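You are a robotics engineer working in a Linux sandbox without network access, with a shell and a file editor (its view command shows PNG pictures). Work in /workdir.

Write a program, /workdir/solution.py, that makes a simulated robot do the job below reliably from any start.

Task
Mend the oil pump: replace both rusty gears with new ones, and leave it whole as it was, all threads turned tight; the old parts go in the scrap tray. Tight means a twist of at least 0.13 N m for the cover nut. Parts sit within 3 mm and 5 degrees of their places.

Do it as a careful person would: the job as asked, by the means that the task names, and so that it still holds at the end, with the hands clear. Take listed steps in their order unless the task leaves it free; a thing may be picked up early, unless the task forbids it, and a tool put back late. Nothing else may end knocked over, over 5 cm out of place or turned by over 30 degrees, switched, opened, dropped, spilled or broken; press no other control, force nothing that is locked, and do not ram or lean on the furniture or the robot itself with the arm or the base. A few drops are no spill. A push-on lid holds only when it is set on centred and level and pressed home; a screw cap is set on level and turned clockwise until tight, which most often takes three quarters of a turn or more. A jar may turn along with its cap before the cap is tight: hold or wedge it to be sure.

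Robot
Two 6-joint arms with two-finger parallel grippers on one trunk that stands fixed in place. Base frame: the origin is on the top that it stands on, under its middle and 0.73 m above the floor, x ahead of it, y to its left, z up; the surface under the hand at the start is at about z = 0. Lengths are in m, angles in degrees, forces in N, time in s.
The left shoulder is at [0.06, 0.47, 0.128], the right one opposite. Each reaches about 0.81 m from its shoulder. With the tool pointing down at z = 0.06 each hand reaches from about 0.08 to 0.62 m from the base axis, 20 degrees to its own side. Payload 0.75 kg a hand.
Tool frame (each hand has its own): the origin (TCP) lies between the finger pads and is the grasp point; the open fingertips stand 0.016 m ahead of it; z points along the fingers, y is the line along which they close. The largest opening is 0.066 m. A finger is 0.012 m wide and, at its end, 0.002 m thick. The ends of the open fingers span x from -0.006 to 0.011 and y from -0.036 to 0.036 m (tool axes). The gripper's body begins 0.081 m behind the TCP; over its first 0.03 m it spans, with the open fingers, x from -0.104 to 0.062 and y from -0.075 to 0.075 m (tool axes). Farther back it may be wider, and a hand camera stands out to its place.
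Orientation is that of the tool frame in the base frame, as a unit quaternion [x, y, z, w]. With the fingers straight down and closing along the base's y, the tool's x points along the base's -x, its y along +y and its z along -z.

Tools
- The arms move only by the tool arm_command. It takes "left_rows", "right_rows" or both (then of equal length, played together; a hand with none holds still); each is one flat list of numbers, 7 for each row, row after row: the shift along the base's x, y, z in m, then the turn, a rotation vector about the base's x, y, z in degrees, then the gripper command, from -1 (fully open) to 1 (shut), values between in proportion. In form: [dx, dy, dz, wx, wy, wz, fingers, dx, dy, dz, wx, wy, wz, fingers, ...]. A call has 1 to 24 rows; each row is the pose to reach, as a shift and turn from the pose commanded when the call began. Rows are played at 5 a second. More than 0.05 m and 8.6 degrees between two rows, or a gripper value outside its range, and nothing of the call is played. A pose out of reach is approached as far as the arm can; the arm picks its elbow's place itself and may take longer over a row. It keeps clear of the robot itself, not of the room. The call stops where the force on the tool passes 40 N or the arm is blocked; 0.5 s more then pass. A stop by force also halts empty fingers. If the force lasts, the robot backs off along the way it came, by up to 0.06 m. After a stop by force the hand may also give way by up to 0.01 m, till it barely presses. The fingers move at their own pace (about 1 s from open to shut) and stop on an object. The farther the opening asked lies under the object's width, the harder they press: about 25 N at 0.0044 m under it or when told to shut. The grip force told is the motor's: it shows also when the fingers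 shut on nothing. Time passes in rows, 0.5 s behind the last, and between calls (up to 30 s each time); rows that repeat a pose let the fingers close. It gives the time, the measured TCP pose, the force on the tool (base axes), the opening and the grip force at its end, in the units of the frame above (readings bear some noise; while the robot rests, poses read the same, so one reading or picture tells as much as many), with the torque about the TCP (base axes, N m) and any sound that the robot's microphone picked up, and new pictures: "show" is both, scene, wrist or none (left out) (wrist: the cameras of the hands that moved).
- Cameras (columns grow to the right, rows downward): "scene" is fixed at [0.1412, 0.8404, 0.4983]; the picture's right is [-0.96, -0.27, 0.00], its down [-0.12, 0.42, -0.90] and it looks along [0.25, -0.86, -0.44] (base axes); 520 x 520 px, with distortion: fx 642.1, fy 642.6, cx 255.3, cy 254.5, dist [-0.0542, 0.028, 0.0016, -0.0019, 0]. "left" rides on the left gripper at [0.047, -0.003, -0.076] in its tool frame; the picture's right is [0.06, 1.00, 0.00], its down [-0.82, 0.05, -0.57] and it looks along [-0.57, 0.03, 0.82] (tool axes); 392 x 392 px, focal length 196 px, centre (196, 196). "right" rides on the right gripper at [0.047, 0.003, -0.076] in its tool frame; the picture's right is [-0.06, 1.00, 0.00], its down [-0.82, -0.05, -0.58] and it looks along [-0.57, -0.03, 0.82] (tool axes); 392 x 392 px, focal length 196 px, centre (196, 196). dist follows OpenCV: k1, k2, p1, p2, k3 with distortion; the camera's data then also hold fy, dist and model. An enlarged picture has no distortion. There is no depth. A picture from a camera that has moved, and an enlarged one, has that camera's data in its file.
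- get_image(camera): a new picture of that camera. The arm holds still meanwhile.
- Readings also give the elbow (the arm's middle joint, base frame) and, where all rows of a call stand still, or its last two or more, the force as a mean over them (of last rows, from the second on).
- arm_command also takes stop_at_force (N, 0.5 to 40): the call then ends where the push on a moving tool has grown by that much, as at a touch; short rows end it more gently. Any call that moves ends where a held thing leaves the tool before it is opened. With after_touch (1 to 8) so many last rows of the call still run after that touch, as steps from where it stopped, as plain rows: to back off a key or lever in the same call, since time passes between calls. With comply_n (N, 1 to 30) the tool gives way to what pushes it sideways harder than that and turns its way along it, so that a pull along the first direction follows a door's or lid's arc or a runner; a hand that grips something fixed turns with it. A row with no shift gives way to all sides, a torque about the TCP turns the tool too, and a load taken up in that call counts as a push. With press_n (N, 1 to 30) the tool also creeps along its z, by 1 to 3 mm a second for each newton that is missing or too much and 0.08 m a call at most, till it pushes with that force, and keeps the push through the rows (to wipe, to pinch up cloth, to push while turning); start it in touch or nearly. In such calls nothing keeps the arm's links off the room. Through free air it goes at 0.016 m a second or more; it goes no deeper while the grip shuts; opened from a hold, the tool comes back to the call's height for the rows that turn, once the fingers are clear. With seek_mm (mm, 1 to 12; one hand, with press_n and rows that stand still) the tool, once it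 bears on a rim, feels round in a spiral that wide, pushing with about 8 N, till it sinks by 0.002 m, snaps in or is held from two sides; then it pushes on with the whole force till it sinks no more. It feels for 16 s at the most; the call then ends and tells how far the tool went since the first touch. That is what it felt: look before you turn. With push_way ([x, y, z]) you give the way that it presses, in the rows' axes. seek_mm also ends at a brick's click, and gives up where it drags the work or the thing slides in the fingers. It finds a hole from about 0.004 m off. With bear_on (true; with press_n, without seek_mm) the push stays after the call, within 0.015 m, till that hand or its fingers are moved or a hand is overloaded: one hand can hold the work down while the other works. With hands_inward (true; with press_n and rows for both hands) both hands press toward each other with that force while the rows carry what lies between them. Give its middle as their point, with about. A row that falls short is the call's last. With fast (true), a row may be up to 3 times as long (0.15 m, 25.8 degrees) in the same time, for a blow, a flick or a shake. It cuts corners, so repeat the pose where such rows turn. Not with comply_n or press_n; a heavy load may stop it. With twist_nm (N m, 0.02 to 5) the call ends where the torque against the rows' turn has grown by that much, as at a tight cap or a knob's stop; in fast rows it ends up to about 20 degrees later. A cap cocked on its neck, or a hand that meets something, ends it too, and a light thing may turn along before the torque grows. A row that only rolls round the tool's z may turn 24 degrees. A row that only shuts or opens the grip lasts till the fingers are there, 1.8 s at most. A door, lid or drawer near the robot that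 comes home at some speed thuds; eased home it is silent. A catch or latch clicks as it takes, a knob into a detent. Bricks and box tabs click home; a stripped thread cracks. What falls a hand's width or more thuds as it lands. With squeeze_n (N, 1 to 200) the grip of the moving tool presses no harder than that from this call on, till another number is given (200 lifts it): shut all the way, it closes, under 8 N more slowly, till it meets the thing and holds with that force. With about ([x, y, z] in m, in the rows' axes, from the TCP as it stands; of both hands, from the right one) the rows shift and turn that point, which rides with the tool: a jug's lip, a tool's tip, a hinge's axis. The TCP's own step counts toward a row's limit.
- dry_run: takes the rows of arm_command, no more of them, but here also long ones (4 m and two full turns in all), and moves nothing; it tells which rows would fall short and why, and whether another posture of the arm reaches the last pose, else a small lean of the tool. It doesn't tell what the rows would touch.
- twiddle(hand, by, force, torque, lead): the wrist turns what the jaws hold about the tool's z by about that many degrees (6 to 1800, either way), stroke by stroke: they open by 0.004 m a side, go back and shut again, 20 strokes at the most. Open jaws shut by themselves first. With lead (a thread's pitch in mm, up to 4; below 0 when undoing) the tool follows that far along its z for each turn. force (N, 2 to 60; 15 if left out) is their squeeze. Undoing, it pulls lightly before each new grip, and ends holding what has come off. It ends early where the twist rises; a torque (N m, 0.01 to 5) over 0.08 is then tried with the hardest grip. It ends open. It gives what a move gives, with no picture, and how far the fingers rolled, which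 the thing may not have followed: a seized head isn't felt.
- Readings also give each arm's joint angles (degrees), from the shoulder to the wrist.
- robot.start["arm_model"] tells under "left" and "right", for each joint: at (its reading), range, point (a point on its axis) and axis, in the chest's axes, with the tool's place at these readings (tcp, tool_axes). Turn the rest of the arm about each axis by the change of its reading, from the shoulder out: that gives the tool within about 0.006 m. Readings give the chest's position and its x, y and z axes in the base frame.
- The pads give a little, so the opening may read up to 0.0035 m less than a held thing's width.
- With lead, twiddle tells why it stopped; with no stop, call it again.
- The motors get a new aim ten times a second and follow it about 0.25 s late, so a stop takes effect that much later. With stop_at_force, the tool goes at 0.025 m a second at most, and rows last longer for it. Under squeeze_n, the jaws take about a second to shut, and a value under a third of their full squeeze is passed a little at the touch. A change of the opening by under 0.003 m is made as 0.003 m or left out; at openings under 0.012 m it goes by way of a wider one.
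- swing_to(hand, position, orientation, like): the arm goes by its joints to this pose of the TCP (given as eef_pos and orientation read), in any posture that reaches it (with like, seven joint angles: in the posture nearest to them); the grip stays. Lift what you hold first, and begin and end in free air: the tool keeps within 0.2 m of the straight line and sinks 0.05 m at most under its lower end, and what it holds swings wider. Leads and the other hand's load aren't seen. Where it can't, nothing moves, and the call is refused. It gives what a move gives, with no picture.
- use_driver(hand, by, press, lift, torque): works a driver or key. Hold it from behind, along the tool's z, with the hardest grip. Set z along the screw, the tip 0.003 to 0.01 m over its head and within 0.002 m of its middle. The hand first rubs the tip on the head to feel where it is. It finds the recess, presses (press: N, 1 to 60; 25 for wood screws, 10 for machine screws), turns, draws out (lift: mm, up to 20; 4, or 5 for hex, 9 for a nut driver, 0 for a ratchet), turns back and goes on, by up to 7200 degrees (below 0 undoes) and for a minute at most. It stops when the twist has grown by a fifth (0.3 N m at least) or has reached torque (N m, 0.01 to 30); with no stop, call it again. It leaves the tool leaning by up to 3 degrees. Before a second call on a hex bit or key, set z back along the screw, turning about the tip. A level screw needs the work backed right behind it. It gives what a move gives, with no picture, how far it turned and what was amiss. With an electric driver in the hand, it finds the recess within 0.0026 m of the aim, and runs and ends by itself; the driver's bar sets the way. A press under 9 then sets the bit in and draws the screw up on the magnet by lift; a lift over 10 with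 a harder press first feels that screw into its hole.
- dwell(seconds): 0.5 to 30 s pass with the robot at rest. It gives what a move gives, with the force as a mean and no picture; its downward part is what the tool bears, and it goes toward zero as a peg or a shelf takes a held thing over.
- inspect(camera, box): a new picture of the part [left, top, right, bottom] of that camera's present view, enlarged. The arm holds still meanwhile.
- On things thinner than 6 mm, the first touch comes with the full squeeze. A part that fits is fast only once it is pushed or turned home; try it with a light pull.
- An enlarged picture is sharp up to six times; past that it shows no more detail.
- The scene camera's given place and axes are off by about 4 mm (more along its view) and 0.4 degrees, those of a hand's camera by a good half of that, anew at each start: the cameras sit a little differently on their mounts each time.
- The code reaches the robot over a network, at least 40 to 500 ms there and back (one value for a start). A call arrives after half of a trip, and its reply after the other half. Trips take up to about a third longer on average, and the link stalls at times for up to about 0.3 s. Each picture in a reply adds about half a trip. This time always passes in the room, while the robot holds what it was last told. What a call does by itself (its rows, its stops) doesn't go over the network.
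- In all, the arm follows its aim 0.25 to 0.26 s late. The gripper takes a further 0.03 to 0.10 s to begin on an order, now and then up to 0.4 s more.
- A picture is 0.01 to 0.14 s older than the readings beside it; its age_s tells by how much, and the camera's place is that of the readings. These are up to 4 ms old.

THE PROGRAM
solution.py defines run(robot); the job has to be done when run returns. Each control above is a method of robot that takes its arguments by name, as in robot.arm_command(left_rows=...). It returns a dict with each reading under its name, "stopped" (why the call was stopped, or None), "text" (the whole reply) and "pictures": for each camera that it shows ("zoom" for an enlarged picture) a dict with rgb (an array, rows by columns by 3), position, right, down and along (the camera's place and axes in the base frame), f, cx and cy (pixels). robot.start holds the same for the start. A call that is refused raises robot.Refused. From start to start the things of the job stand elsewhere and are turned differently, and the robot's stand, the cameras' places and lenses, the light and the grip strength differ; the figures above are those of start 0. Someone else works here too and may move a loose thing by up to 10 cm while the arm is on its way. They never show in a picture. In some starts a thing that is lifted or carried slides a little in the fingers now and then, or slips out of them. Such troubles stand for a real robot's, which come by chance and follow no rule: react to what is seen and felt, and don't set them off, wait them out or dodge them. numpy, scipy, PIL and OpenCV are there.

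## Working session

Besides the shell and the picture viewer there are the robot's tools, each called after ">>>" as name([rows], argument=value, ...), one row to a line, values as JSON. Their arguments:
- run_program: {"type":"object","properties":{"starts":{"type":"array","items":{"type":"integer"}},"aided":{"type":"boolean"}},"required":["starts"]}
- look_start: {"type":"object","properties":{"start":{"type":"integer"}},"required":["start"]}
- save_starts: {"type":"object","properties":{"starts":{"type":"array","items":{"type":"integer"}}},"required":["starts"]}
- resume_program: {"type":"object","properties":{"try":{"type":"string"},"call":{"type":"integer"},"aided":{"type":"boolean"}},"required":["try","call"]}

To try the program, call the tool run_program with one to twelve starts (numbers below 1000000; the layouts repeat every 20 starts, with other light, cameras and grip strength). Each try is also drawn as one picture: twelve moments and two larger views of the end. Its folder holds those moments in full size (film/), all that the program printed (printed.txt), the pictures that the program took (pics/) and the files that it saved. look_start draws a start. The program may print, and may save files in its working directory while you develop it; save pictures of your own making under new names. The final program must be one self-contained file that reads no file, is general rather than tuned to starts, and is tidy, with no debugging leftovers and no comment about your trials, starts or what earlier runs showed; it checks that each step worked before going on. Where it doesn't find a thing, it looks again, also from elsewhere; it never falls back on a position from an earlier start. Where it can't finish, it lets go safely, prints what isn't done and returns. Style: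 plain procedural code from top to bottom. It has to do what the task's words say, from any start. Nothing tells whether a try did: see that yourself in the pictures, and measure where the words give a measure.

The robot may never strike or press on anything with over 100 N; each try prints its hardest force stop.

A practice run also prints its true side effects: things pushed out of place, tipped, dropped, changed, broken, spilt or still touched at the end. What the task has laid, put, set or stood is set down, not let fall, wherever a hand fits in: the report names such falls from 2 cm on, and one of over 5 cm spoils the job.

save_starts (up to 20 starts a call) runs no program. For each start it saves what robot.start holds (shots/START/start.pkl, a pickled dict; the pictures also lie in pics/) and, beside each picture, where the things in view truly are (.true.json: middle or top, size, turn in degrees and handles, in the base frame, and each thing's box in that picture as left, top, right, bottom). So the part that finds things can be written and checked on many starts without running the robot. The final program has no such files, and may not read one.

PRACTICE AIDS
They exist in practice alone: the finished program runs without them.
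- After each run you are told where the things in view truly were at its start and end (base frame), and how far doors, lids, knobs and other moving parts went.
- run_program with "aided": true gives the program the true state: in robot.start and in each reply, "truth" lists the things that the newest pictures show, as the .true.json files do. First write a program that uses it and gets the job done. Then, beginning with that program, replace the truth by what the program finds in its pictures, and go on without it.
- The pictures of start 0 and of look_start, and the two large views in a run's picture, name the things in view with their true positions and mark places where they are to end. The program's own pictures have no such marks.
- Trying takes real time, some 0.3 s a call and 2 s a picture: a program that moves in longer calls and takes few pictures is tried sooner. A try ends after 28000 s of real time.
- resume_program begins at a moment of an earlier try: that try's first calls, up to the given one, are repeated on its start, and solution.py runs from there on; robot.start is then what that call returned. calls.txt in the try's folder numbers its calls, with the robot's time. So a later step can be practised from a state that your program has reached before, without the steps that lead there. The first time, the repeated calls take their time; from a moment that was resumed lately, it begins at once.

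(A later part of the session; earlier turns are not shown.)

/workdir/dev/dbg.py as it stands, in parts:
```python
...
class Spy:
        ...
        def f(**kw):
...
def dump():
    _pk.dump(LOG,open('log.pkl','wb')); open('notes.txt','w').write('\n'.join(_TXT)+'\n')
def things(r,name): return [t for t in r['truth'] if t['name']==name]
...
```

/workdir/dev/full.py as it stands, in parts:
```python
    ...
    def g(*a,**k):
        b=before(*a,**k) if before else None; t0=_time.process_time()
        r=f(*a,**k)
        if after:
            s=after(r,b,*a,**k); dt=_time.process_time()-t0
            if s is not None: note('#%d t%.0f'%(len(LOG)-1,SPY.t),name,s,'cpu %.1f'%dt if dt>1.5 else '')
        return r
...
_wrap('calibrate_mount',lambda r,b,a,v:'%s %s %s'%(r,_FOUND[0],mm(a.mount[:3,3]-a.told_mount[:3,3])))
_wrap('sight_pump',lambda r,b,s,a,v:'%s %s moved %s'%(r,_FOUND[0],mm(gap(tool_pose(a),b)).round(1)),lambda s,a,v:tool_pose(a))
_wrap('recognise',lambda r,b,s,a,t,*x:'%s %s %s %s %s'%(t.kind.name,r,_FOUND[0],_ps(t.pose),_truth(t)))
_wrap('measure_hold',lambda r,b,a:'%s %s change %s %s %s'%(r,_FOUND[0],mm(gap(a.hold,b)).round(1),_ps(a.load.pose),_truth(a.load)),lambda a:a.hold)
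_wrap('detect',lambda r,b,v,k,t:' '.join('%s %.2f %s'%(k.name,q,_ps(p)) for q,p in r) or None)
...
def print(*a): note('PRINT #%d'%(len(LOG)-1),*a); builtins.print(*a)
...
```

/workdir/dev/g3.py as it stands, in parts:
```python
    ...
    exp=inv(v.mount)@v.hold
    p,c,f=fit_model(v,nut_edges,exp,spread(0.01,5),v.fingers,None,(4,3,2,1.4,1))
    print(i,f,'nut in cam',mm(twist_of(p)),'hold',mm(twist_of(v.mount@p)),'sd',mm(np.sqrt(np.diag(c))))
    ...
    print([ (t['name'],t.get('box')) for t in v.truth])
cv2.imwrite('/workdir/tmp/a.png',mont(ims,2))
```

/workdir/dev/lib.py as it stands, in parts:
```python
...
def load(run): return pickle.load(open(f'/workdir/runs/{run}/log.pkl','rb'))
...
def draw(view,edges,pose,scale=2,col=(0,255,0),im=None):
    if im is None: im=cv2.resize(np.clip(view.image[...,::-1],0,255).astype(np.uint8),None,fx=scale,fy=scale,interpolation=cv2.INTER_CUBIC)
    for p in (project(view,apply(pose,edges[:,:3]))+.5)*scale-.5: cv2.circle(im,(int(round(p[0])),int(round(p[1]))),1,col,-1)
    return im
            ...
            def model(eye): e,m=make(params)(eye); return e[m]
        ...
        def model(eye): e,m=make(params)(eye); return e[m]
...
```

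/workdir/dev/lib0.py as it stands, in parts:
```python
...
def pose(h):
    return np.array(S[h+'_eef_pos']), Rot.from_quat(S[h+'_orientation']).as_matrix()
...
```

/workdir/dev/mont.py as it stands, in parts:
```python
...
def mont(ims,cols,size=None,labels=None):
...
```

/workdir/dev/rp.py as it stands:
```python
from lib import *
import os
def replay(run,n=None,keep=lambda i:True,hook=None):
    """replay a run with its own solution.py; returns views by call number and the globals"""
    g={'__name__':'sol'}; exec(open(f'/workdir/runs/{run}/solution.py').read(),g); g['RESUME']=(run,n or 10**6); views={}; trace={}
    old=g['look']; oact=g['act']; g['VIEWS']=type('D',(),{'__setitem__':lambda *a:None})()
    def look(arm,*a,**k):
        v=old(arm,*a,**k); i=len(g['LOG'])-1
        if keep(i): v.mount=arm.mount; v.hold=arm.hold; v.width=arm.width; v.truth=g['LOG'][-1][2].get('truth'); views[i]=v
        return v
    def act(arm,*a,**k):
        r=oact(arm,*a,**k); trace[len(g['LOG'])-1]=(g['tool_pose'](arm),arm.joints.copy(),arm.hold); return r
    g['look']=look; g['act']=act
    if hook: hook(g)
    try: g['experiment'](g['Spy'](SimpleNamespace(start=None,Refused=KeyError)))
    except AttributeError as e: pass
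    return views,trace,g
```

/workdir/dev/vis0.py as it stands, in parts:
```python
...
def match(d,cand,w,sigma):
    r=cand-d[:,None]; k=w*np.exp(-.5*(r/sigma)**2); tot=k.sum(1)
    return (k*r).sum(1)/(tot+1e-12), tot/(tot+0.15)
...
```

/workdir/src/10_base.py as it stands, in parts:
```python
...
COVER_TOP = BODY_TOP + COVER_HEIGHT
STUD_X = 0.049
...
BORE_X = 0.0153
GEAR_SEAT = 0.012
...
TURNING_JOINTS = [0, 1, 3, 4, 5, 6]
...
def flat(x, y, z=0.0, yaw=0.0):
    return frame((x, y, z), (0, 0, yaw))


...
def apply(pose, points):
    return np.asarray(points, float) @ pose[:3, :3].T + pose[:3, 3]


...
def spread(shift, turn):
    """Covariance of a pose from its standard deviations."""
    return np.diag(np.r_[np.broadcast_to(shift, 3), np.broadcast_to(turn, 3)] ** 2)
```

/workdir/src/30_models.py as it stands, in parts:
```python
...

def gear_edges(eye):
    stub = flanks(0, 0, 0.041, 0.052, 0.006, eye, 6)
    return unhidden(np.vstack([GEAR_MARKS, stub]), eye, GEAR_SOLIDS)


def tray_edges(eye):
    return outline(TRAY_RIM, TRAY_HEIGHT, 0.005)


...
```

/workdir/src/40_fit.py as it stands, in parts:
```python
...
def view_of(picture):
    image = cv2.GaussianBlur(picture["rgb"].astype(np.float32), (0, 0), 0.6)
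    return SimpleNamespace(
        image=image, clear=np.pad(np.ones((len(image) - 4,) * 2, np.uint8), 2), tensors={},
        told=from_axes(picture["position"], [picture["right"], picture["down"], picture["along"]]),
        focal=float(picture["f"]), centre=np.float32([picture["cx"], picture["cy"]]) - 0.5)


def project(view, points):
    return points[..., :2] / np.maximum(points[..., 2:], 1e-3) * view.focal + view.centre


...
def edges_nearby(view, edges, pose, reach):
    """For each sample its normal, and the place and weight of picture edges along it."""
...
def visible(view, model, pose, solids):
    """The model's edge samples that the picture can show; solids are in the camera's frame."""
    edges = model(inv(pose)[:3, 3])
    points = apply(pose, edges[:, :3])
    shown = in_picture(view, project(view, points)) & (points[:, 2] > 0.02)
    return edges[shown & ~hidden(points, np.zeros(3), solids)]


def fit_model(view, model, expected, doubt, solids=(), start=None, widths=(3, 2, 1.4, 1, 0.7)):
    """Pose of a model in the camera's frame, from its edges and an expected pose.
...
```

```bash
cd /workdir && for r in 015_start56 015_start45 015_start42; do echo $r; awk '/===== .* fit_gear/{c++} /===== .* fit_nut/{c=0} c>=1' runs/$r/notes.txt | grep -E "=====|lower|fly|settle" | grep -A0 -E "=====|lower|fly" | cut -c1-135; done
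```

```text
015_start56
===== 236 fit_gear gear
#237 t439 fly l (-423.9 175.9 273.5) h49 lean1 q[9, -26, 107, -1, 101, -24] miss [-2.   0.2  3.5  0.3 -0.1  0.2] calls 1 
#238 t444 fly r (34.5 108.8 111.9) h-170 lean1 q[62, 31, 67, 0, 82, -51] miss [ 0.2 -2.6 -1.6 -0.7 -0.4  0.2] calls 1 
--
#248 t459 fly r (-18.2 2.1 156.4) h162 lean1 q[76, 28, 63, 0, 90, -10] miss [ 0.7 -1.6 -2.2 -0.2  0.2  0.1] calls 1 
--
#263 t478 lower above 23.4 calls 2 miss [  0.6  -0.3 -23.4  -0.   -0.   -0. ] w11.0 F[-1.4, -5.0, -2.2] M[0.02, 0.01, -0.03] 
--
#277 t498 lower above 16.4 calls 3 miss [  0.6  -0.3 -16.4  -0.1  -0.3  -0. ] w11.0 F[-2.4, -7.5, -3.4] M[0.26, 0.0, -0.03] 
--
#286 t512 lower above 11.8 calls 4 miss [  1.1  -0.2 -11.8  -0.2  -0.5   0. ] w11.0 F[0.2, -2.2, -1.7] M[0.11, -0.02, 0.0] 
--
#293 t521 lower above 25.9 calls 2 miss [ -0.3  -0.4 -25.9  -0.4  -0.6   0.1] w11.0 F[-0.7, -3.4, -1.0] M[-0.07, 0.02, 0.01] 
--
#309 t544 lower above -0.5 calls 5 miss [-1.  -1.   0.5 -0.1  0.3  0.5] w11.0 F[0.5, 0.3, 4.1] M[-0.3, 0.18, -0.02] 
===== 314 fit_gear gear
#316 t558 fly r (40.2 -120.5 108.5) h34 lean25 q[78, 3, 114, 28, 52, 106] miss [ 0.4 -0.7  1.8  0.3 -0.3 -0.2] calls 2 
--
#331 t585 fly r (8.8 -3.8 156.6) h-163 lean25 q[81, 38, 50, -15, 112, -43] miss [ 0.   2.  -4.7 -0.7 -0.6  0.1] calls 4 
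--
#341 t598 lower above 17.4 calls 3 miss [  0.3  -0.3 -17.4  -0.4  -0.3   0.1] w11.0 F[-2.0, -7.2, -4.8] M[0.22, -0.04, 0.05] 
--
#355 t617 lower above 11.7 calls 3 miss [  0.4  -0.2 -11.7  -0.1  -0.    0.2] w11.0 F[-0.8, -4.4, -0.2] M[0.04, -0.05, 0.0] 
--
#368 t635 lower above 13.7 calls 3 miss [ -0.1   0.4 -13.7  -0.4  -0.4   0. ] w11.0 F[-0.3, -2.4, -2.4] M[0.06, 0.01, -0.04] 
--
#374 t642 lower above 26.3 calls 1 miss [ -0.2  -0.1 -26.3  -0.4  -0.3   0.1] w11.0 F[0.2, -3.4, -2.6] M[0.09, -0.01, 0.02] 
--
#389 t664 lower above -0.9 calls 5 miss [-1.3 -0.2  0.9 -0.2  0.4 -0. ] w11.0 F[-1.7, -3.0, 8.0] M[-0.02, 0.08, 0.03] 
===== 394 fit_cover cover
#397 t677 fly r (205.8 -88.1 109.7) h-179 lean0 q[72, -15, 130, 1, 66, -32] miss [-0.2  0.4  0.6  0.1  0.1 -0. ] calls 3 
--
#406 t692 fly r (-3.3 -0.9 120.3) h-180 lean1 q[76, 26, 74, 0, 82, -28] miss [-0.2  0.9 -6.  -0.1  0.1 -0.1] calls 1 
--
#424 t716 lower above 11.2 calls 5 miss [  0.5   0.  -11.2  -0.1  -0.1  -0.1] w54.0 F[-0.3, -3.7, 7.6] M[0.07, 0.01, 0.03] 
--
#438 t739 lower above 0.3 calls 7 miss [-0.7 -0.2 -0.3 -0.3 -0.3 -0.1] w54.0 F[-2.1, -7.4, -2.7] M[0.19, -0.11, -0.01] 
015_start45
===== 236 fit_gear gear
#237 t425 fly l (-140.6 -30.2 111.3) h35 lean15 q[61, 10, 101, 1, 54, 8] miss [ 0.6 -0.7 -1.   0.1  0.1  0. ] calls 1 
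--
#247 t439 fly l (-17.3 0.3 158.6) h18 lean16 q[63, 33, 56, 5, 76, -9] miss [ 1.3 -0.5 -5.4  0.   0.5  0.1] calls 1 
--
#258 t454 lower above 1.6 calls 6 miss [-1.4 -0.8 -1.6  0.   0.1  0.1] w11.2 F[0.0, 0.0, -0.6] M[0.04, 0.06, 0.04] 
===== 263 fit_gear gear
#264 t464 fly l (-501.0 -40.1 275.3) h60 lean1 q[8, -28, 108, 3, 100, -22] miss [-0.1  4.1  2.3 -0.6  0.1  0.4] calls 1 
#265 t468 fly r (38.8 -115.8 110.5) h160 lean0 q[70, 9, 101, 3, 70, 5] miss [-1.5 -2.2 -0.2  0.1 -0.  -0.1] calls 1 
--
#274 t482 fly r (13.4 0.4 156.2) h162 lean0 q[58, 21, 75, 2, 85, -9] miss [ 0.4  0.1 -3.  -0.2  0.   0. ] calls 1 
--
#288 t500 lower above 24.7 calls 1 miss [  2.    0.2 -24.7  -0.2  -0.4  -0.1] w11.0 F[-0.1, 1.4, 3.3] M[0.02, 0.02, -0.02] 
--
#297 t512 lower above 27.4 calls 1 miss [ -0.1  -3.  -27.4  -0.5  -0.4   0.1] w11.0 F[3.8, 4.4, -0.8] M[-0.08, 0.13, 0.0] 
--
#305 t522 lower above 16.6 calls 3 miss [  0.6   0.4 -16.6  -0.3  -0.4  -0.1] w11.2 F[-2.9, -3.4, -4.1] M[0.28, -0.15, -0.04] 
--
#317 t538 lower above 26.6 calls 1 miss [  1.8  -1.1 -26.6  -0.5  -0.3  -0.2] w11.0 F[1.1, 2.5, 6.6] M[-0.2, 0.08, -0.01] 
--
#329 t555 lower above -0.8 calls 6 miss [-0.1 -0.   0.8 -0.3 -0.2  0.1] w11.2 F[-1.1, -2.3, 7.8] M[-0.02, -0.01, -0.02] 
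===== 334 fit_cover cover
#335 t564 fly r (146.7 -160.4 108.6) h-180 lean1 q[72, -11, 127, 2, 65, -12] miss [-0.4 -1.7  1.7 -0.4 -0.2  0.1] calls 1 
--
#345 t580 fly r (-1.9 1.4 118.3) h-180 lean1 q[59, 25, 76, 2, 79, -26] miss [-2.2 -1.5 -4.7 -0.2  0.1 -0. ] calls 1 
--
#363 t603 lower above 0.5 calls 6 miss [ 0.4 -0.2 -0.5 -0.2 -0.5 -0.1] w53.9 F[1.7, 3.8, 8.4] M[-0.22, 0.39, 0.04] 
015_start42
===== 239 fit_gear gear
#240 t468 fly l (-423.7 237.3 280.9) h47 lean1 q[9, -28, 106, 3, 98, -21] miss [ 0.   2.2  1.4 -0.7 -0.6 -0.8] calls 1 
#241 t472 fly r (218.4 118.5 109.3) h61 lean0 q[46, 2, 112, 2, 65, 62] miss [ 1.3 -1.8  1.  -0.1 -0.2  0.1] calls 1 
--
#251 t490 fly r (-14.0 2.5 154.7) h90 lean1 q[80, 21, 75, 2, 83, 67] miss [-1.5  0.3 -2.5  0.  -0.   0.1] calls 3 
--
#266 t512 lower above -0.4 calls 6 miss [ 0.5 -0.4  0.4 -0.1 -0.2 -0.1] w11.1 F[-0.2, -1.0, 7.2] M[-0.18, -0.09, 0.02] 
===== 271 fit_gear gear
#272 t523 fly r (143.9 73.0 109.6) h-167 lean1 q[61, 4, 109, 1, 66, -55] miss [ 0.1 -0.8  0.7 -1.  -0.1 -0.3] calls 1 
--
#280 t535 fly r (14.9 0.4 155.5) h162 lean1 q[79, 16, 83, 1, 81, -6] miss [-1.   1.4 -2.9 -0.2  0.2 -0.1] calls 1 
--
#291 t549 lower above 23.5 calls 2 miss [  1.   -0.3 -23.5  -0.4  -0.5  -0.3] w11.1 F[-0.6, -4.6, 3.2] M[-0.04, 0.07, 0.02] 
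--
#308 t574 lower above 0.1 calls 6 miss [ 0.3 -0.4 -0.1 -0.4 -0.2 -0.2] w11.1 F[-0.4, -2.9, 0.4] M[0.22, -0.01, -0.03] 
===== 313 fit_cover cover
#316 t587 fly r (219.4 -88.8 110.4) h-180 lean14 q[84, -14, 130, -4, 76, -17] miss [ 0.6 -0.6 -0.1 -0.3 -0.6 -0.1] calls 3 
--
#325 t607 fly r (7.4 -0.4 112.8) h0 lean15 q[76, 10, 101, 10, 54, 149] miss [-0.9  0.5 -1.4  0.5  0.1 -0.2] calls 2 
--
#338 t622 lower above 25.4 calls 2 miss [ -0.   -0.1 -25.4  -0.2  -0.7  -0. ] w54.0 F[-0.5, -7.0, 1.9] M[-0.23, 0.05, 0.02] 
--
#347 t636 lower above 0.6 calls 6 miss [-0.1 -0.2 -0.6 -0.  -0.4  0.1] w54.0 F[-2.0, -9.9, 8.3] M[0.17, -0.31, -0.19] 
```

```bash
cd /workdir/dev && cat > g4.py <<'E'
from rp import *
import inspect as _i
run=sys.argv[1]; out=[]
def hook(g):
    old=g['fit_model']
    def fm(view,model,expected,doubt,solids=(),start=None,widths=(3,2,1.4,1,.7)):
        r=old(view,model,expected,doubt,solids,start,widths)
        callers=[f.function for f in _i.stack()[1:6] if f.function!='g']
        who=next((c for c in callers if c in('recognise','measure_hold','sight_pump','detect')),None)
        if who: out.append(dict(run=run,i=len(g['LOG'])-1,who=who,model=model.__name__,expected=expected,doubt=doubt,solids=solids,start=start,widths=widths,res=r,focal=view.focal,centre=view.centre,clear=np.packbits(view.clear),vpose=view.pose,fingers=view.fingers,truth=g['LOG'][-1][2].get('truth'),P=g['_P']))
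        return r
    g['fit_model']=fm
try: replay(run,None,keep=lambda i:False,hook=hook)
except Exception as e: print(run,repr(e))
pickle.dump(out,open(f'/workdir/tmp/fits_{run}.pkl','wb')); print(run,len(out))
E
ls /workdir/runs/01[45]*/log.pkl; (for r in 015_start41 015_start43 015_start53 015_start56 014_start13; do OMP_NUM_THREADS=1 python3 g4.py $r | tail -1; done) & (for r in 015_start42 015_start45 014_start6 014_start16 014_start3; do OMP_NUM_THREADS=1 python3 g4.py $r | tail -1; done); wait
```

```text
/workdir/runs/014_start13/log.pkl
/workdir/runs/014_start16/log.pkl
/workdir/runs/014_start3/log.pkl
/workdir/runs/014_start6/log.pkl
/workdir/runs/015_start41/log.pkl
/workdir/runs/015_start42/log.pkl
/workdir/runs/015_start43/log.pkl
/workdir/runs/015_start45/log.pkl
/workdir/runs/015_start53/log.pkl
/workdir/runs/015_start56/log.pkl
015_start42 155
015_start41 138
015_start45 159
015_start43 128
014_start6 150
015_start53 132
014_start16 74
014_start3 74
015_start56 184
014_start13 74
```

```bash
cd /workdir/dev && cat > fits.py <<'E'
from lib import *
def all_fits(runs=None):
    for f in sorted(glob.glob('/workdir/tmp/fits_*.pkl')):
        run=f.split('fits_')[1][:-4]
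        if runs and not any(r in run for r in runs): continue
        F=pickle.load(open(f,'rb')); L=load(run)
        for d in F:
            d=SimpleNamespace(**d); v=view_of(L[d.i][2]['pictures']['zoom']); v.clear=np.unpackbits(d.clear).reshape(392,392); v.pose=d.vpose; v.fingers=d.fingers; d.view=v
            yield d
def truth_err(d,pose):
    name={'gear_edges':'gear','nut_edges':'cover nut','cover_edges':'pump cover','tray_edges':'scrap tray'}.get(d.model)
    if name is None: return 0,''
    h={'gear':.027,'cover nut':.0055,'pump cover':.007,'scrap tray':.0175}[name]; c=apply(d.view.pose@pose,(0,0,h))
    T=[(norm(apply(inv(d.P),t['centre'])-c),t['name']) for t in d.truth if t['name'].endswith(name) and 'centre' in t]
    return min(T) if T else (1,'')
E
cat > g5.py <<'E'
from fits import *
def score(view,model,pose,solids,off=2.6,width=1.0):
    e=visible(view,model,pose,solids)
    if len(e)<35: return 0,0,0
    n,p,w=edges_nearby(view,e,pose,6); m=p-(n*project(view,apply(pose,e[:,:3]))).sum(1)[:,None]
    f=lambda o,wd:(lambda t:(t/(t+.15)).mean())((w*np.exp(-.5*((m-o)/wd)**2)).sum(1))
    return f(0,width),(f(off,width)+f(-off,width))/2,len(e)
rows=[]
for d in all_fits():
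    if d.who=='detect' and d.model!='gear_edges': continue
    model=globals()[d.model]; e,name=truth_err(d,d.res[0]); a,b,n=score(d.view,model,d.res[0],d.solids)
    rows.append((d.who,d.model,name,e,d.res[2],a,b,n,d.run,d.i))
    if d.who=='recognise' and d.model!='tray_edges':
        # decoy: same view, expected place displaced
        s=0.012 if d.model=='nut_edges' else 0.02
        for k in range(1):
            ex=d.res[0]@flat(*(s*np.array([np.cos(d.i+k*2),np.sin(d.i+k*2)])),0,10)
            p,c,f=fit_model(d.view,model,ex,d.doubt,d.solids,None,(3,2,1.4,1))
            e2,_=truth_err(d,p); a,b,n=score(d.view,model,p,d.solids); rows.append(('decoy',d.model,name,e2,f,a,b,n,d.run,d.i))
pickle.dump(rows,open('/workdir/tmp/rows.pkl','wb'))
import collections
G=collections.defaultdict(list)
for r in rows: G[r[0],r[1],r[2] if r[3]<.005 else 'false'].append(r)
for k in sorted(G):
    a=np.array([r[4:8] for r in G[k]]); q=lambda x:np.percentile(x,[0,10,50,90,100]).round(2)
    print(k,len(a),'found',q(a[:,0]),'diff',q((a[:,1]-a[:,2])/(1-a[:,2])))
E
time python3 g5.py
```

```text
('decoy', 'cover_edges', 'false') 33 found [0.06 0.07 0.1  0.15 0.18] diff [-0.01  0.01  0.02  0.04  0.12]
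('decoy', 'gear_edges', 'false') 87 found [0.06 0.09 0.15 0.26 0.36] diff [-0.01  0.01  0.04  0.08  0.14]
('decoy', 'nut_edges', 'false') 73 found [0.07 0.09 0.13 0.19 0.26] diff [-0.03 -0.    0.02  0.05  0.07]
('detect', 'gear_edges', 'bright gear') 115 found [0.49 0.6  0.72 0.79 0.8 ] diff [0.12 0.42 0.55 0.63 0.66]
('detect', 'gear_edges', 'false') 419 found [0.14 0.19 0.29 0.48 0.75] diff [-0.    0.06  0.12  0.25  0.6 ]
('measure_hold', 'cover_edges', 'false') 2 found [0.65 0.66 0.68 0.7  0.7 ] diff [0.51 0.52 0.54 0.57 0.57]
('measure_hold', 'cover_edges', 'pump cover') 26 found [0.73 0.74 0.78 0.79 0.79] diff [0.6  0.61 0.65 0.66 0.67]
('measure_hold', 'gear_edges', 'bright gear') 46 found [0.55 0.59 0.71 0.74 0.78] diff [0.42 0.47 0.57 0.61 0.64]
('measure_hold', 'gear_edges', 'false') 1 found [0.26 0.26 0.26 0.26 0.26] diff [0.08 0.08 0.08 0.08 0.08]
('measure_hold', 'gear_edges', 'rusty gear') 29 found [0.51 0.63 0.75 0.77 0.78] diff [0.3  0.46 0.63 0.67 0.7 ]
('measure_hold', 'nut_edges', 'cover nut') 62 found [0.51 0.78 0.81 0.83 0.84] diff [0.24 0.61 0.66 0.7  0.72]
('measure_hold', 'nut_edges', 'false') 2 found [0.37 0.39 0.43 0.48 0.49] diff [0.09 0.1  0.15 0.19 0.2 ]
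('recognise', 'cover_edges', 'false') 2 found [0.64 0.65 0.67 0.69 0.7 ] diff [0.51 0.51 0.54 0.56 0.57]
('recognise', 'cover_edges', 'pump cover') 31 found [0.63 0.68 0.77 0.81 0.81] diff [0.49 0.54 0.63 0.68 0.69]
('recognise', 'gear_edges', 'bright gear') 44 found [0.51 0.52 0.64 0.77 0.83] diff [0.38 0.4  0.52 0.66 0.77]
('recognise', 'gear_edges', 'false') 1 found [0.59 0.59 0.59 0.59 0.59] diff [0.47 0.47 0.47 0.47 0.47]
('recognise', 'gear_edges', 'rusty gear') 42 found [0.55 0.63 0.71 0.75 0.77] diff [0.41 0.46 0.59 0.62 0.66]
('recognise', 'nut_edges', 'cover nut') 73 found [0.75 0.78 0.8  0.82 0.83] diff [0.58 0.64 0.66 0.69 0.72]
('recognise', 'tray_edges', 'scrap tray') 14 found [0.83 0.84 0.85 0.86 0.86] diff [0.72 0.74 0.77 0.78 0.79]
('sight_pump', 'closed_pump_edges', '') 171 found [0.66 0.71 0.76 0.79 0.82] diff [0.54 0.61 0.67 0.71 0.75]
('sight_pump', 'open_pump_edges', '') 68 found [0.   0.   0.76 0.8  0.83] diff [0.   0.   0.7  0.73 0.75]
real	0m11.362s
user	0m10.896s
sys	0m0.250s
```

```bash
cd /workdir/dev && cat > g6.py <<'E'
from fits import *
rows=pickle.load(open('/workdir/tmp/rows.pkl','rb'))
df=lambda r:(r[5]-r[6])/(1-r[6])
sel=[r for r in rows if (r[0]=='measure_hold' and df(r)<.4) or (r[0]=='detect' and r[3]>.015 and df(r)>.27) or (r[0]=='recognise' and df(r)<.395)]
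for r in sel: print(r[0],r[1],r[2],'%.3f %.2f %.2f'%(r[3],r[4],df(r)),r[7:])
print(sorted(round(df(r),2) for r in rows if r[0]=='detect' and r[3]<.015)[:30])
ims=[]
for d in all_fits(set(r[8] for r in sel)):
    if any(r[8]==d.run and r[9]==d.i and r[4]==d.res[2] for r in sel) and len(ims)<15:
        im=draw(d.view,visible(d.view,globals()[d.model],d.res[0],d.solids),d.res[0],1); cv2.putText(im,f'{d.run[4:]} {d.i} {d.who[:7]}',(5,15),0,.5,(0,255,255),1); ims.append(im)
cv2.imwrite('/workdir/tmp/a.png',mont(ims,4))
E
python3 g6.py
```

```text
detect gear_edges bright gear 0.023 0.54 0.29 (135, '014_start13', 16)
detect gear_edges rusty gear 0.050 0.45 0.27 (215, '014_start6', 31)
detect gear_edges rusty gear 0.323 0.51 0.34 (92, '014_start6', 36)
detect gear_edges rusty gear 0.231 0.57 0.27 (109, '015_start41', 39)
detect gear_edges rusty gear 0.249 0.56 0.29 (104, '015_start41', 39)
recognise gear_edges bright gear 0.003 0.52 0.39 (233, '015_start41', 267)
recognise gear_edges bright gear 0.003 0.51 0.38 (233, '015_start41', 273)
recognise gear_edges bright gear 0.003 0.51 0.38 (233, '015_start41', 285)
recognise gear_edges bright gear 0.003 0.51 0.39 (233, '015_start41', 297)
measure_hold nut_edges cover nut 0.008 0.49 0.20 (73, '015_start42', 100)
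measure_hold gear_edges rusty gear 0.000 0.51 0.36 (135, '015_start42', 206)
measure_hold gear_edges rusty gear 0.000 0.51 0.30 (133, '015_start42', 206)
measure_hold gear_edges bright gear 0.012 0.26 0.08 (112, '015_start42', 279)
measure_hold nut_edges cover nut 0.002 0.51 0.24 (76, '015_start56', 89)
measure_hold nut_edges cover nut 0.011 0.37 0.09 (83, '015_start56', 89)
[np.float64(0.05), np.float64(0.06), np.float64(0.07), np.float64(0.08), np.float64(0.08), np.float64(0.08), np.float64(0.11), np.float64(0.12), np.float64(0.12), np.float64(0.17), np.float64(0.24), np.float64(0.25), np.float64(0.25), np.float64(0.25), np.float64(0.29), np.float64(0.29), np.float64(0.31), np.float64(0.33), np.float64(0.34), np.float64(0.34), np.float64(0.36), np.float64(0.37), np.float64(0.38), np.float64(0.38), np.float64(0.38), np.float64(0.39), np.float64(0.4), np.float64(0.4), np.float64(0.41), np.float64(0.41)]
```

View /workdir/tmp/a.png

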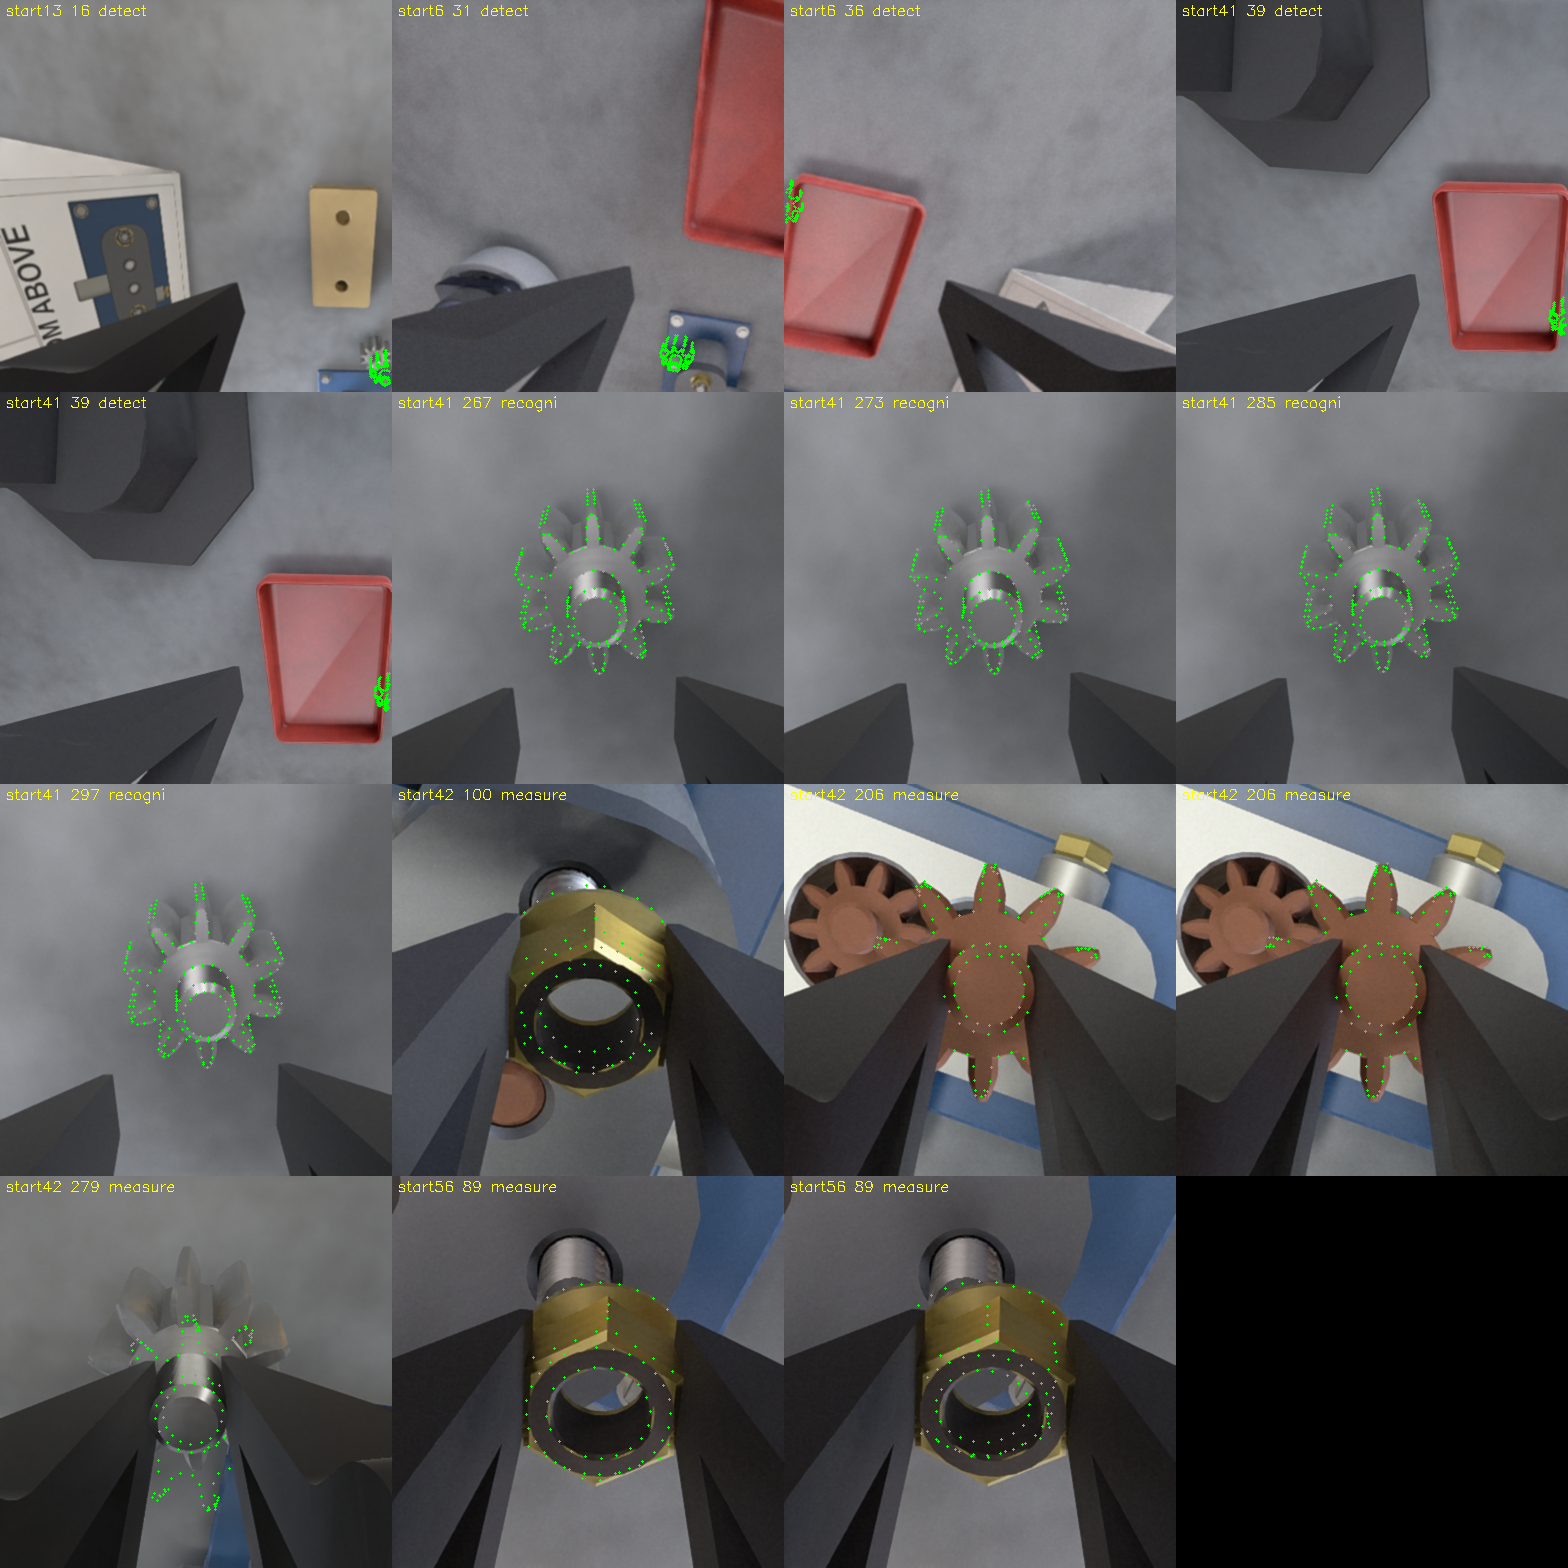

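```bash
cd /workdir && ls runs/015_start53 && grep -n -B8 -A14 "left the tool" runs/015_start53/notes.txt | cut -c1-200 | head -50; cd dev; cat > g7.py <<'E'
from lib import *
for run in ('015_start41','015_start42','015_start43','015_start45','015_start53','015_start56','014_start6'):
    L=load(run); T={}
    for i,(n,kw,r) in enumerate(L):
        if n in('inspect','start'):
            for t in r['truth']:
                if t['name'] in('scrap tray','leaflet','gear board'):
                    p=np.array(t.get('centre',t.get('top')))
                    if t['name'] in T and norm(p-T[t['name']])>.003: print(run,i,t['name'],T[t['name']],p)
                    T[t['name']]=p
print(L[0][2]['truth'])
E
python3 g7.py
```

```text
calls.txt
film
film.png
log.pkl
notes.txt
pics
printed.txt
solution.py
175-===== 262 fit_gear gear
176-#262 t468 choose_grip right 144 15 
177-#263 t473 fly l (-362.3 -8.6 275.6) h64 lean0 q[8, -27, 107, 2, 101, -23] miss [-0.6 -0.8  4.7  0.3 -0.1  0.2] calls 1 
178-#264 t476 fly r (349.0 -102.2 105.7) h162 lean14 q[74, -31, 146, -2, 52, 12] miss [ 0.8 -1.6  4.6  0.3  1.   0.7] calls 1 
179-#265 t476 recognise gear True 0.59 (343.8 -100.6 0.4 y18.8 t0.1) ERR [0.8 2.7 0.4] y1 tilt 0 
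180-#267 t479 recognise gear True 0.65 (342.9 -100.4 0.5 y18.7 t0.2) ERR [-0.   2.9  0.5] y1 tilt 0 
181-#272 t488 settle True calls 5 miss [ 0.8 -0.8 -0.2 -0.   0.3  0.1] 
182-#273 t489 take_hold r (343.6 -99.9 59.8) h162 lean15 q[75, -26, 151, -2, 40, 13] w11.0 F[-0.5, 1.5, 0.8] M[-0.01, -0.04, -0.01] 
183:# 274 STOPPED stopped in row 7 (right hand): the held thing left the tool; the commanded pose is now the measured one
184:# 274 arm_command stopped in row 7 (right hand): the held thing left the tool; the commanded pose is now the measured one
185-PRINT #275 the gear slipped out of the fingers; looking for it
186-#278 t500 fly r (364.6 -95.7 226.3) h150 lean0 q[70, -30, 119, 1, 91, 18] miss [-0.4  0.9 -4.7  0.2 -0.4 -0.2] calls 1 
187-#280 t505 fly r (285.9 -102.1 225.6) h150 lean0 q[76, -15, 107, 0, 87, 24] miss [-1.2 -0.4 -3.8 -0.  -0.4 -0.1] calls 1 
188-#283 t516 fly r (413.3 -170.4 225.2) h30 lean0 q[94, -40, 125, 1, 95, 162] miss [-1.6 -0.2 -3.9  0.1  0.5 -0. ] calls 2 
189-#287 t533 fly r (417.8 -76.9 212.6) h-60 lean21 q[49, -26, 121, 9, 104, -152] miss [ 0.9  0.3 -1.4  0.9  0.3 -0.1] calls 3 
190-#289 t540 fly r (272.8 16.7 225.6) h-150 lean1 q[56, -5, 97, 1, 88, -56] miss [ 0.4  0.3 -3.5  0.3 -0.6 -0.1] calls 1 
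191-#291 t546 fly r (206.2 -110.4 225.3) h-150 lean1 q[79, -1, 92, 1, 88, -33] miss [-1.3  0.3 -3.2  0.3 -0.8 -0. ] calls 1 
192-#292 t546 detect gear 0.09 (54.3 -227.8 0.0 y18.3 t0.0) cpu 2.7
193-#292 t546 hunt gear(54.3 -227.8 0.0 y18.3 t0.0)ERR [  69.4 -228.7  -12. ] y-16 tilt 0 cpu 16.7
194-PRINT #292 Stopped: no hand can get at the gear. Not done: fit a new gear; put the cover back; tighten a cover nut; tighten a cover nut.
195-GIVE UP Traceback (most recent call last):
196-  File "solution.py", line 1453, in run
197-    attempt(shop, *steps[0][1:])
198-    ~~~~~~~^^^^^^^^^^^^^^^^^^^^^
[{'name': 'bright gear', 'centre': [0.035, -0.332, 0.027], 'size': [0.036, 0.034, 0.054], 'yaw': 18.0, 'tilt': 0, 'foot_top_z': [0.0, 0.054]}, {'name': 'bright gear', 'centre': [0.11, -0.205, 0.027], 'size': [0.036, 0.034, 0.054], 'yaw': 106.0, 'tilt': 0, 'foot_top_z': [0.0, 0.054]}, {'name': 'pump cover', 'centre': [0.201, -0.109, 0.059], 'size': [0.126, 0.054, 0.014], 'yaw': -98.0, 'tilt': 0, 'foot_top_z': [0.052, 0.066]}, {'name': 'cover nut', 'centre': [0.208, -0.06, 0.072], 'size': [0.017, 0.02, 0.011], 'yaw': -98.0, 'tilt': 0, 'foot_top_z': [0.066, 0.077]}, {'name': 'cover nut', 'centre': [0.195, -0.157, 0.072], 'size': [0.017, 0.02, 0.011], 'yaw': -98.0, 'tilt': 0, 'foot_top_z': [0.066, 0.077]}, {'name': 'rusty gear', 'centre': [0.203, -0.094, 0.039], 'size': [0.036, 0.034, 0.054], 'yaw': -98.0, 'tilt': 0, 'foot_top_z': [0.012, 0.066]}, {'name': 'rusty gear', 'centre': [0.199, -0.124, 0.039], 'size': [0.036, 0.034, 0.054], 'yaw': -80.0, 'tilt': 0, 'foot_top_z': [0.012, 0.066]}, {'name': 'w scrap', 'top': [0.257, 0.156, 0.004], 'size': [0.164, 0.114], 'yaw': -98.0}, {'name': 'gear board', 'centre': [0.188, -0.359, 0.01], 'size': [0.116, 0.06, 0.02], 'yaw': -98.0, 'tilt': 0, 'foot_top_z':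 [0.0, 0.02]}, {'name': 'scrap tray', 'centre': [0.257, 0.156, 0.018], 'size': [0.17, 0.12, 0.035], 'yaw': -98.0, 'tilt': 0, 'foot_top_z': [0.0, 0.035]}, {'name': 'leaflet', 'centre': [0.512, -0.049, 0.133], 'size': [0.42, 0.193, 0.265], 'yaw': -96.0, 'tilt': 0, 'foot_top_z': [0.0, 0.265]}]
```

```bash
cd /workdir/dev && cat > g8.py <<'E'
from fits import *
prev=None; R={'nut_edges':[],'gear_edges':[]}
for d in all_fits():
    if d.who=='recognise' and d.model in R and prev is not None and prev.who=='sight_pump' and prev.i==d.i-1 and prev.run==d.run:
        w=d.view.pose@d.res[0]
        nut=d.model=='nut_edges'; nom=np.array([np.sign(w[0,3])*(STUD_X if nut else BORE_X),0,COVER_TOP if nut else GEAR_SEAT])
        if norm(w[:3,3]-nom)>.004: continue
        p,c,f=fit_model(d.view,globals()[d.model],d.res[0],spread(.02,[1,1,20]),d.solids,None,(2,1.4,1))
        mid=(0,0,.008 if nut else .045); e=apply(d.view.pose@p,mid)-nom-mid; ray=nom+mid-d.view.pose[:3,3]; dist=norm(ray); ray/=dist
        h=d.view.pose[:2,2]/norm(d.view.pose[:2,2])
        R[d.model].append([e[:2]@h,e[:2]@[-h[1],h[0]],e[2],e@ray,dist])
    prev=d
for k,v in R.items():
    v=np.array(v)*1000; print(k,len(v),'ahead,left,up,along,dist: mean',v.mean(0),'sd',v.std(0))
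E
python3 g8.py
```

```text
nut_edges 24 ahead,left,up,along,dist: mean [ -0.49  -0.04   0.76  -0.89 124.76] sd [0.25 0.29 0.18 0.23 5.45]
gear_edges 24 ahead,left,up,along,dist: mean [ -0.19  -0.     1.03  -1.04 135.46] sd [0.38 0.15 0.56 0.61 6.52]
```

```bash
cd /workdir/dev && cat > g9.py <<'E'
from lib import *
import re
rows=[]
for run in ('015_start41','015_start42','015_start43','015_start45','015_start53','015_start56','014_start6'):
    L=load(run)
    for l in open(f'/workdir/runs/{run}/notes.txt'):
        m=re.match(r'#(\d+) t\d+ lower above (\S+) calls (\d+)',l)
        if not m: continue
        e,n=int(m[1]),int(m[3])
        for i in range(e-n+1,e+1):
            if L[i][0]!='arm_command': continue
            h='left' if 'left_rows' in L[i][1] else 'right'
            j=max(k for k in range(i) if h+'_eef_pos' in L[k][2]); a,b=(np.array(L[k][2][h+'_eef_pos']) for k in(j,i))
            r=a[:2]-(0.06,.47 if h=='left' else -.47); R=norm(r); r/=R; d=(b-a)*1000
            rows.append([i-(e-n+1),e-i,d[:2]@r,d[:2]@[-r[1],r[0]],d[2],R,*(np.array(L[i][2][h+'_joint angles'])-L[j][2][h+'_joint angles'])[[1,3,5]]])
rows=np.array(rows)
for name,m in (('first,free',(rows[:,0]==0)&(rows[:,1]>0)),('middle',(rows[:,0]>0)&(rows[:,1]>1)),('last',rows[:,1]==0)):
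    print(name,m.sum(),'rad,tan,z,R,dq mean',rows[m,2:].mean(0),'sd',rows[m,2:].std(0))
E
python3 g9.py
```

```text
first,free 73 rad,tan,z,R,dq mean [ 0.09 -0.16 -5.99  0.4   0.39  0.79 -1.45] sd [1.03 0.67 1.24 0.08 0.43 0.48 0.52]
middle 46 rad,tan,z,R,dq mean [-0.03  0.02 -5.86  0.46  0.36  0.62 -0.99] sd [0.57 0.35 1.08 0.05 0.17 0.2  0.24]
last 83 rad,tan,z,R,dq mean [ 1.15  0.01 -1.34  0.41  0.04  0.27 -0.79] sd [1.24 0.59 1.13 0.08 0.22 0.3  0.49]
```

```bash
cd /workdir/dev && cat > g10.py <<'E'
from lib import *
import re
k=0
for run in ('015_start56','015_start42','015_start45'):
    L=load(run)
    for l in open(f'/workdir/runs/{run}/notes.txt'):
        m=re.match(r'#(\d+) t\d+ settle False calls (\d+)',l)
        if not m: continue
        k+=1
        if k%4: continue
        e,n=int(m[1]),int(m[2]); print(run,l.strip())
        for i in range(e-n+1,e+1):
            h='left' if 'left_rows' in L[i][1] else 'right'
            j=max(k for k in range(i) if h+'_eef_pos' in L[k][2]); a,b=(np.array(L[k][2][h+'_eef_pos']) for k in(j,e))
            print('  rows',len(L[i][1][h+'_rows'])//7,'from',((a-b)*1000).round(1),'dq',(np.array(L[i][2][h+'_joint angles'])-L[j][2][h+'_joint angles'])[TURNING_JOINTS].round(1))
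E
python3 g10.py | head -70
```

```text
015_start56 #352 t611 settle False calls 8 miss [ 1.2 -1.2 -0.1 -0.   1.4 -0.2]
  rows 3 from [-0.8 -0.8 -1. ] dq [0. 0. 0. 0. 0. 0.]
  rows 3 from [-0.8 -0.7 -1.1] dq [ 0.   0.  -0.7 -0.1  0.5  0.3]
  rows 3 from [-0.4  0.2  2.8] dq [ 0.   0.  -0.2 -0.1  0.1  0. ]
  rows 3 from [0.1 0.9 3.7] dq [ 0.1  0.7 -0.5 -0.2  0.6  0. ]
  rows 3 from [0.  1.  0.8] dq [0.1 0.  0.  0.  0.  0.1]
  rows 3 from [-1.1  1.1  1.1] dq [ 0.   0.   0.  -0.1  0.   0. ]
  rows 3 from [-0.6  1.1  1. ] dq [ 0.   0.   0.1 -0.2 -0.1  0. ]
  rows 3 from [-0.3  0.8  0.6] dq [ 0.   0.   0.2 -0.1  0.   0. ]
015_start56 #551 t948 settle False calls 8 miss [-0.4 -0.2  0.2  0.7  0.1 -0.4]
  rows 4 from [ 0.  -1.9  0.8] dq [-0.1 -3.1  5.6  0.5 -7.6 -0.6]
  rows 3 from [-1.5 -1.2 -2.4] dq [ 0.  -0.1  0.   0.   0.5  0.4]
  rows 3 from [-1.5 -0.1 -1.8] dq [-0.1 -0.3  0.   0.   0.2  0. ]
  rows 3 from [-0.9  0.8 -0.2] dq [ 0.   0.   0.  -0.1 -0.4  0.3]
  rows 3 from [-0.5 -0.2 -0.1] dq [-0.1  0.   0.   0.1  0.3 -0.7]
  rows 3 from [-0.6  0.8  0. ] dq [-0.2  0.   0.   0.4  0.   0. ]
  rows 3 from [0.3 0.9 0.1] dq [ 0.1  0.   0.   0.   0.  -0.2]
  rows 3 from [-0.6  0.7  0.1] dq [-0.1  0.   0.   0.  -0.2  0.2]
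015_start42 #442 t825 settle False calls 8 miss [ 0.6  0.5  0.9  0.9 -0.2 -0.1]
  rows 3 from [-0.4 -1.3  2.9] dq [-0.1  0.1  0.   0.3  0.1 -0.1]
  rows 3 from [-0.7 -0.6  1.6] dq [-0.3  0.   0.   0.5  0.  -0.1]
  rows 3 from [ 0.4 -0.3  1.6] dq [-0.2  0.   0.   0.4  0.  -0.4]
  rows 4 from [ 0.6 -0.4  1.8] dq [ 0.3 -0.2  0.7 -0.7 -1.1  0.2]
  rows 3 from [ 0.7 -1.1  0.2] dq [0. 0. 0. 0. 0. 0.]
  rows 3 from [ 0.7 -1.1  0.2] dq [0. 0. 0. 0. 0. 0.]
  rows 3 from [ 0.7 -1.1  0.2] dq [ 0.   0.   0.   0.3  0.3 -0.1]
  rows 3 from [-0.7 -0.5  0. ] dq [-0.1  0.   0.   0.   0.1 -0.1]
015_start45 #316 t536 settle False calls 8 miss [ 0.6 -0.6  1.  -1.   0.2 -0.2]
  rows 3 from [-1.1 -1.8  2.8] dq [ 0.   0.   0.  -0.1 -0.3  0.1]
  rows 3 from [-0.1 -0.8  3.2] dq [ 0.   0.  -0.1 -0.2  0.2  0. ]
  rows 3 from [ 0.3 -1.5  3.4] dq [ 0.   0.   0.  -0.1  0.   0. ]
  rows 3 from [ 0.7 -1.7  3.3] dq [ 0.3  0.   0.  -0.2 -0.2  0.1]
  rows 3 from [0.  0.  3.4] dq [ 0.2  0.1  0.  -0.1  0.4  0.3]
  rows 3 from [-1.8 -0.8  2.8] dq [-0.1  0.  -0.1  0.  -0.3 -0.1]
  rows 3 from [-0.6 -0.1  3. ] dq [0.  0.4 0.  0.  0.2 0. ]
  rows 3 from [-1.3 -1.   0.1] dq [ 0.  -0.1  0.  -0.2 -0.5  0.1]
015_start45 #550 t960 settle False calls 8 miss [ 5.4 15.2 -3.7  0.1 -0.1 -1.2]
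  rows 7 from [-5.4 -2.6  0.5] dq [-0.1  0.4 -0.9 -0.6 -0.5 14.8]
  rows 6 from [-0.1  0.7  0.4] dq [ 0.   0.   0.  -0.1  0.   0.1]
  rows 6 from [0.  0.6 0.3] dq [ 0.   0.2 -0.3  0.   0.3  0. ]
  rows 6 from [0.  0.7 0.2] dq [ 0.   0.   0.  -0.1  0.   0. ]
  rows 6 from [0.  0.8 0.2] dq [ 0.   0.3 -0.3  0.   0.4  0.1]
  rows 6 from [0.  0.8 0. ] dq [ 0.1 -0.1  0.   0.   0.   0. ]
  rows 6 from [0.  0.7 0. ] dq [ 0.  -0.1  0.3 -0.1 -0.3  0. ]
  rows 6 from [ 0.   0.7 -0.1] dq [ 0.   0.   0.  -0.1  0.1  0. ]
```

```bash
cd /workdir/dev && cat > g11.py <<'E'
from fits import *
L=load('015_start53'); ims=[]
for i in range(273,len(L)):
    if L[i][0]=='inspect':
        ims.append(L[i][2]['pictures']['zoom']['rgb'][...,::-1].copy()); print(i,[(t['centre'],t['yaw'],t['tilt']) for t in things(L[i][2],'bright gear')])
cv2.imwrite('/workdir/tmp/a.png',mont([cv2.resize(i,None,fx=1.3,fy=1.3,interpolation=cv2.INTER_CUBIC) for i in ims],3))
for i in (273,274,275): print(L[i][2]['right_eef_pos'],L[i][2]['right_grip_width'],L[i][2]['time_s'],len(L[i][1].get('right_rows',[]))/7)
E
python3 g11.py; cat ../runs/015_start53/printed.txt | tail -5
```

```text
279 [([0.25, 0.09, 0.039], -132.0, 0), ([0.082, -0.253, 0.018], 83.0, 90)]
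281 [([0.25, 0.09, 0.039], -132.0, 0), ([0.082, -0.253, 0.018], 83.0, 90)]
284 [([0.25, 0.09, 0.039], -132.0, 0), ([0.082, -0.253, 0.018], 83.0, 90)]
288 [([0.25, 0.09, 0.039], -132.0, 0), ([0.082, -0.253, 0.018], 83.0, 90)]
290 [([0.25, 0.09, 0.039], -132.0, 0), ([0.082, -0.253, 0.018], 83.0, 90)]
292 [([0.25, 0.09, 0.039], -132.0, 0), ([0.082, -0.253, 0.018], 83.0, 90)]
[0.122, -0.2591, 0.0589] 0.011 489.0 1.0
[0.1212, -0.2585, 0.1508] 0.0 491.7 9.0
[0.1212, -0.2585, 0.1508] 0.0 493.6 0.0
the gear slipped out of the fingers; looking for it
Stopped: no hand can get at the gear. Not done: fit a new gear; put the cover back; tighten a cover nut; tighten a cover nut.
t 553.3 calls 295
```

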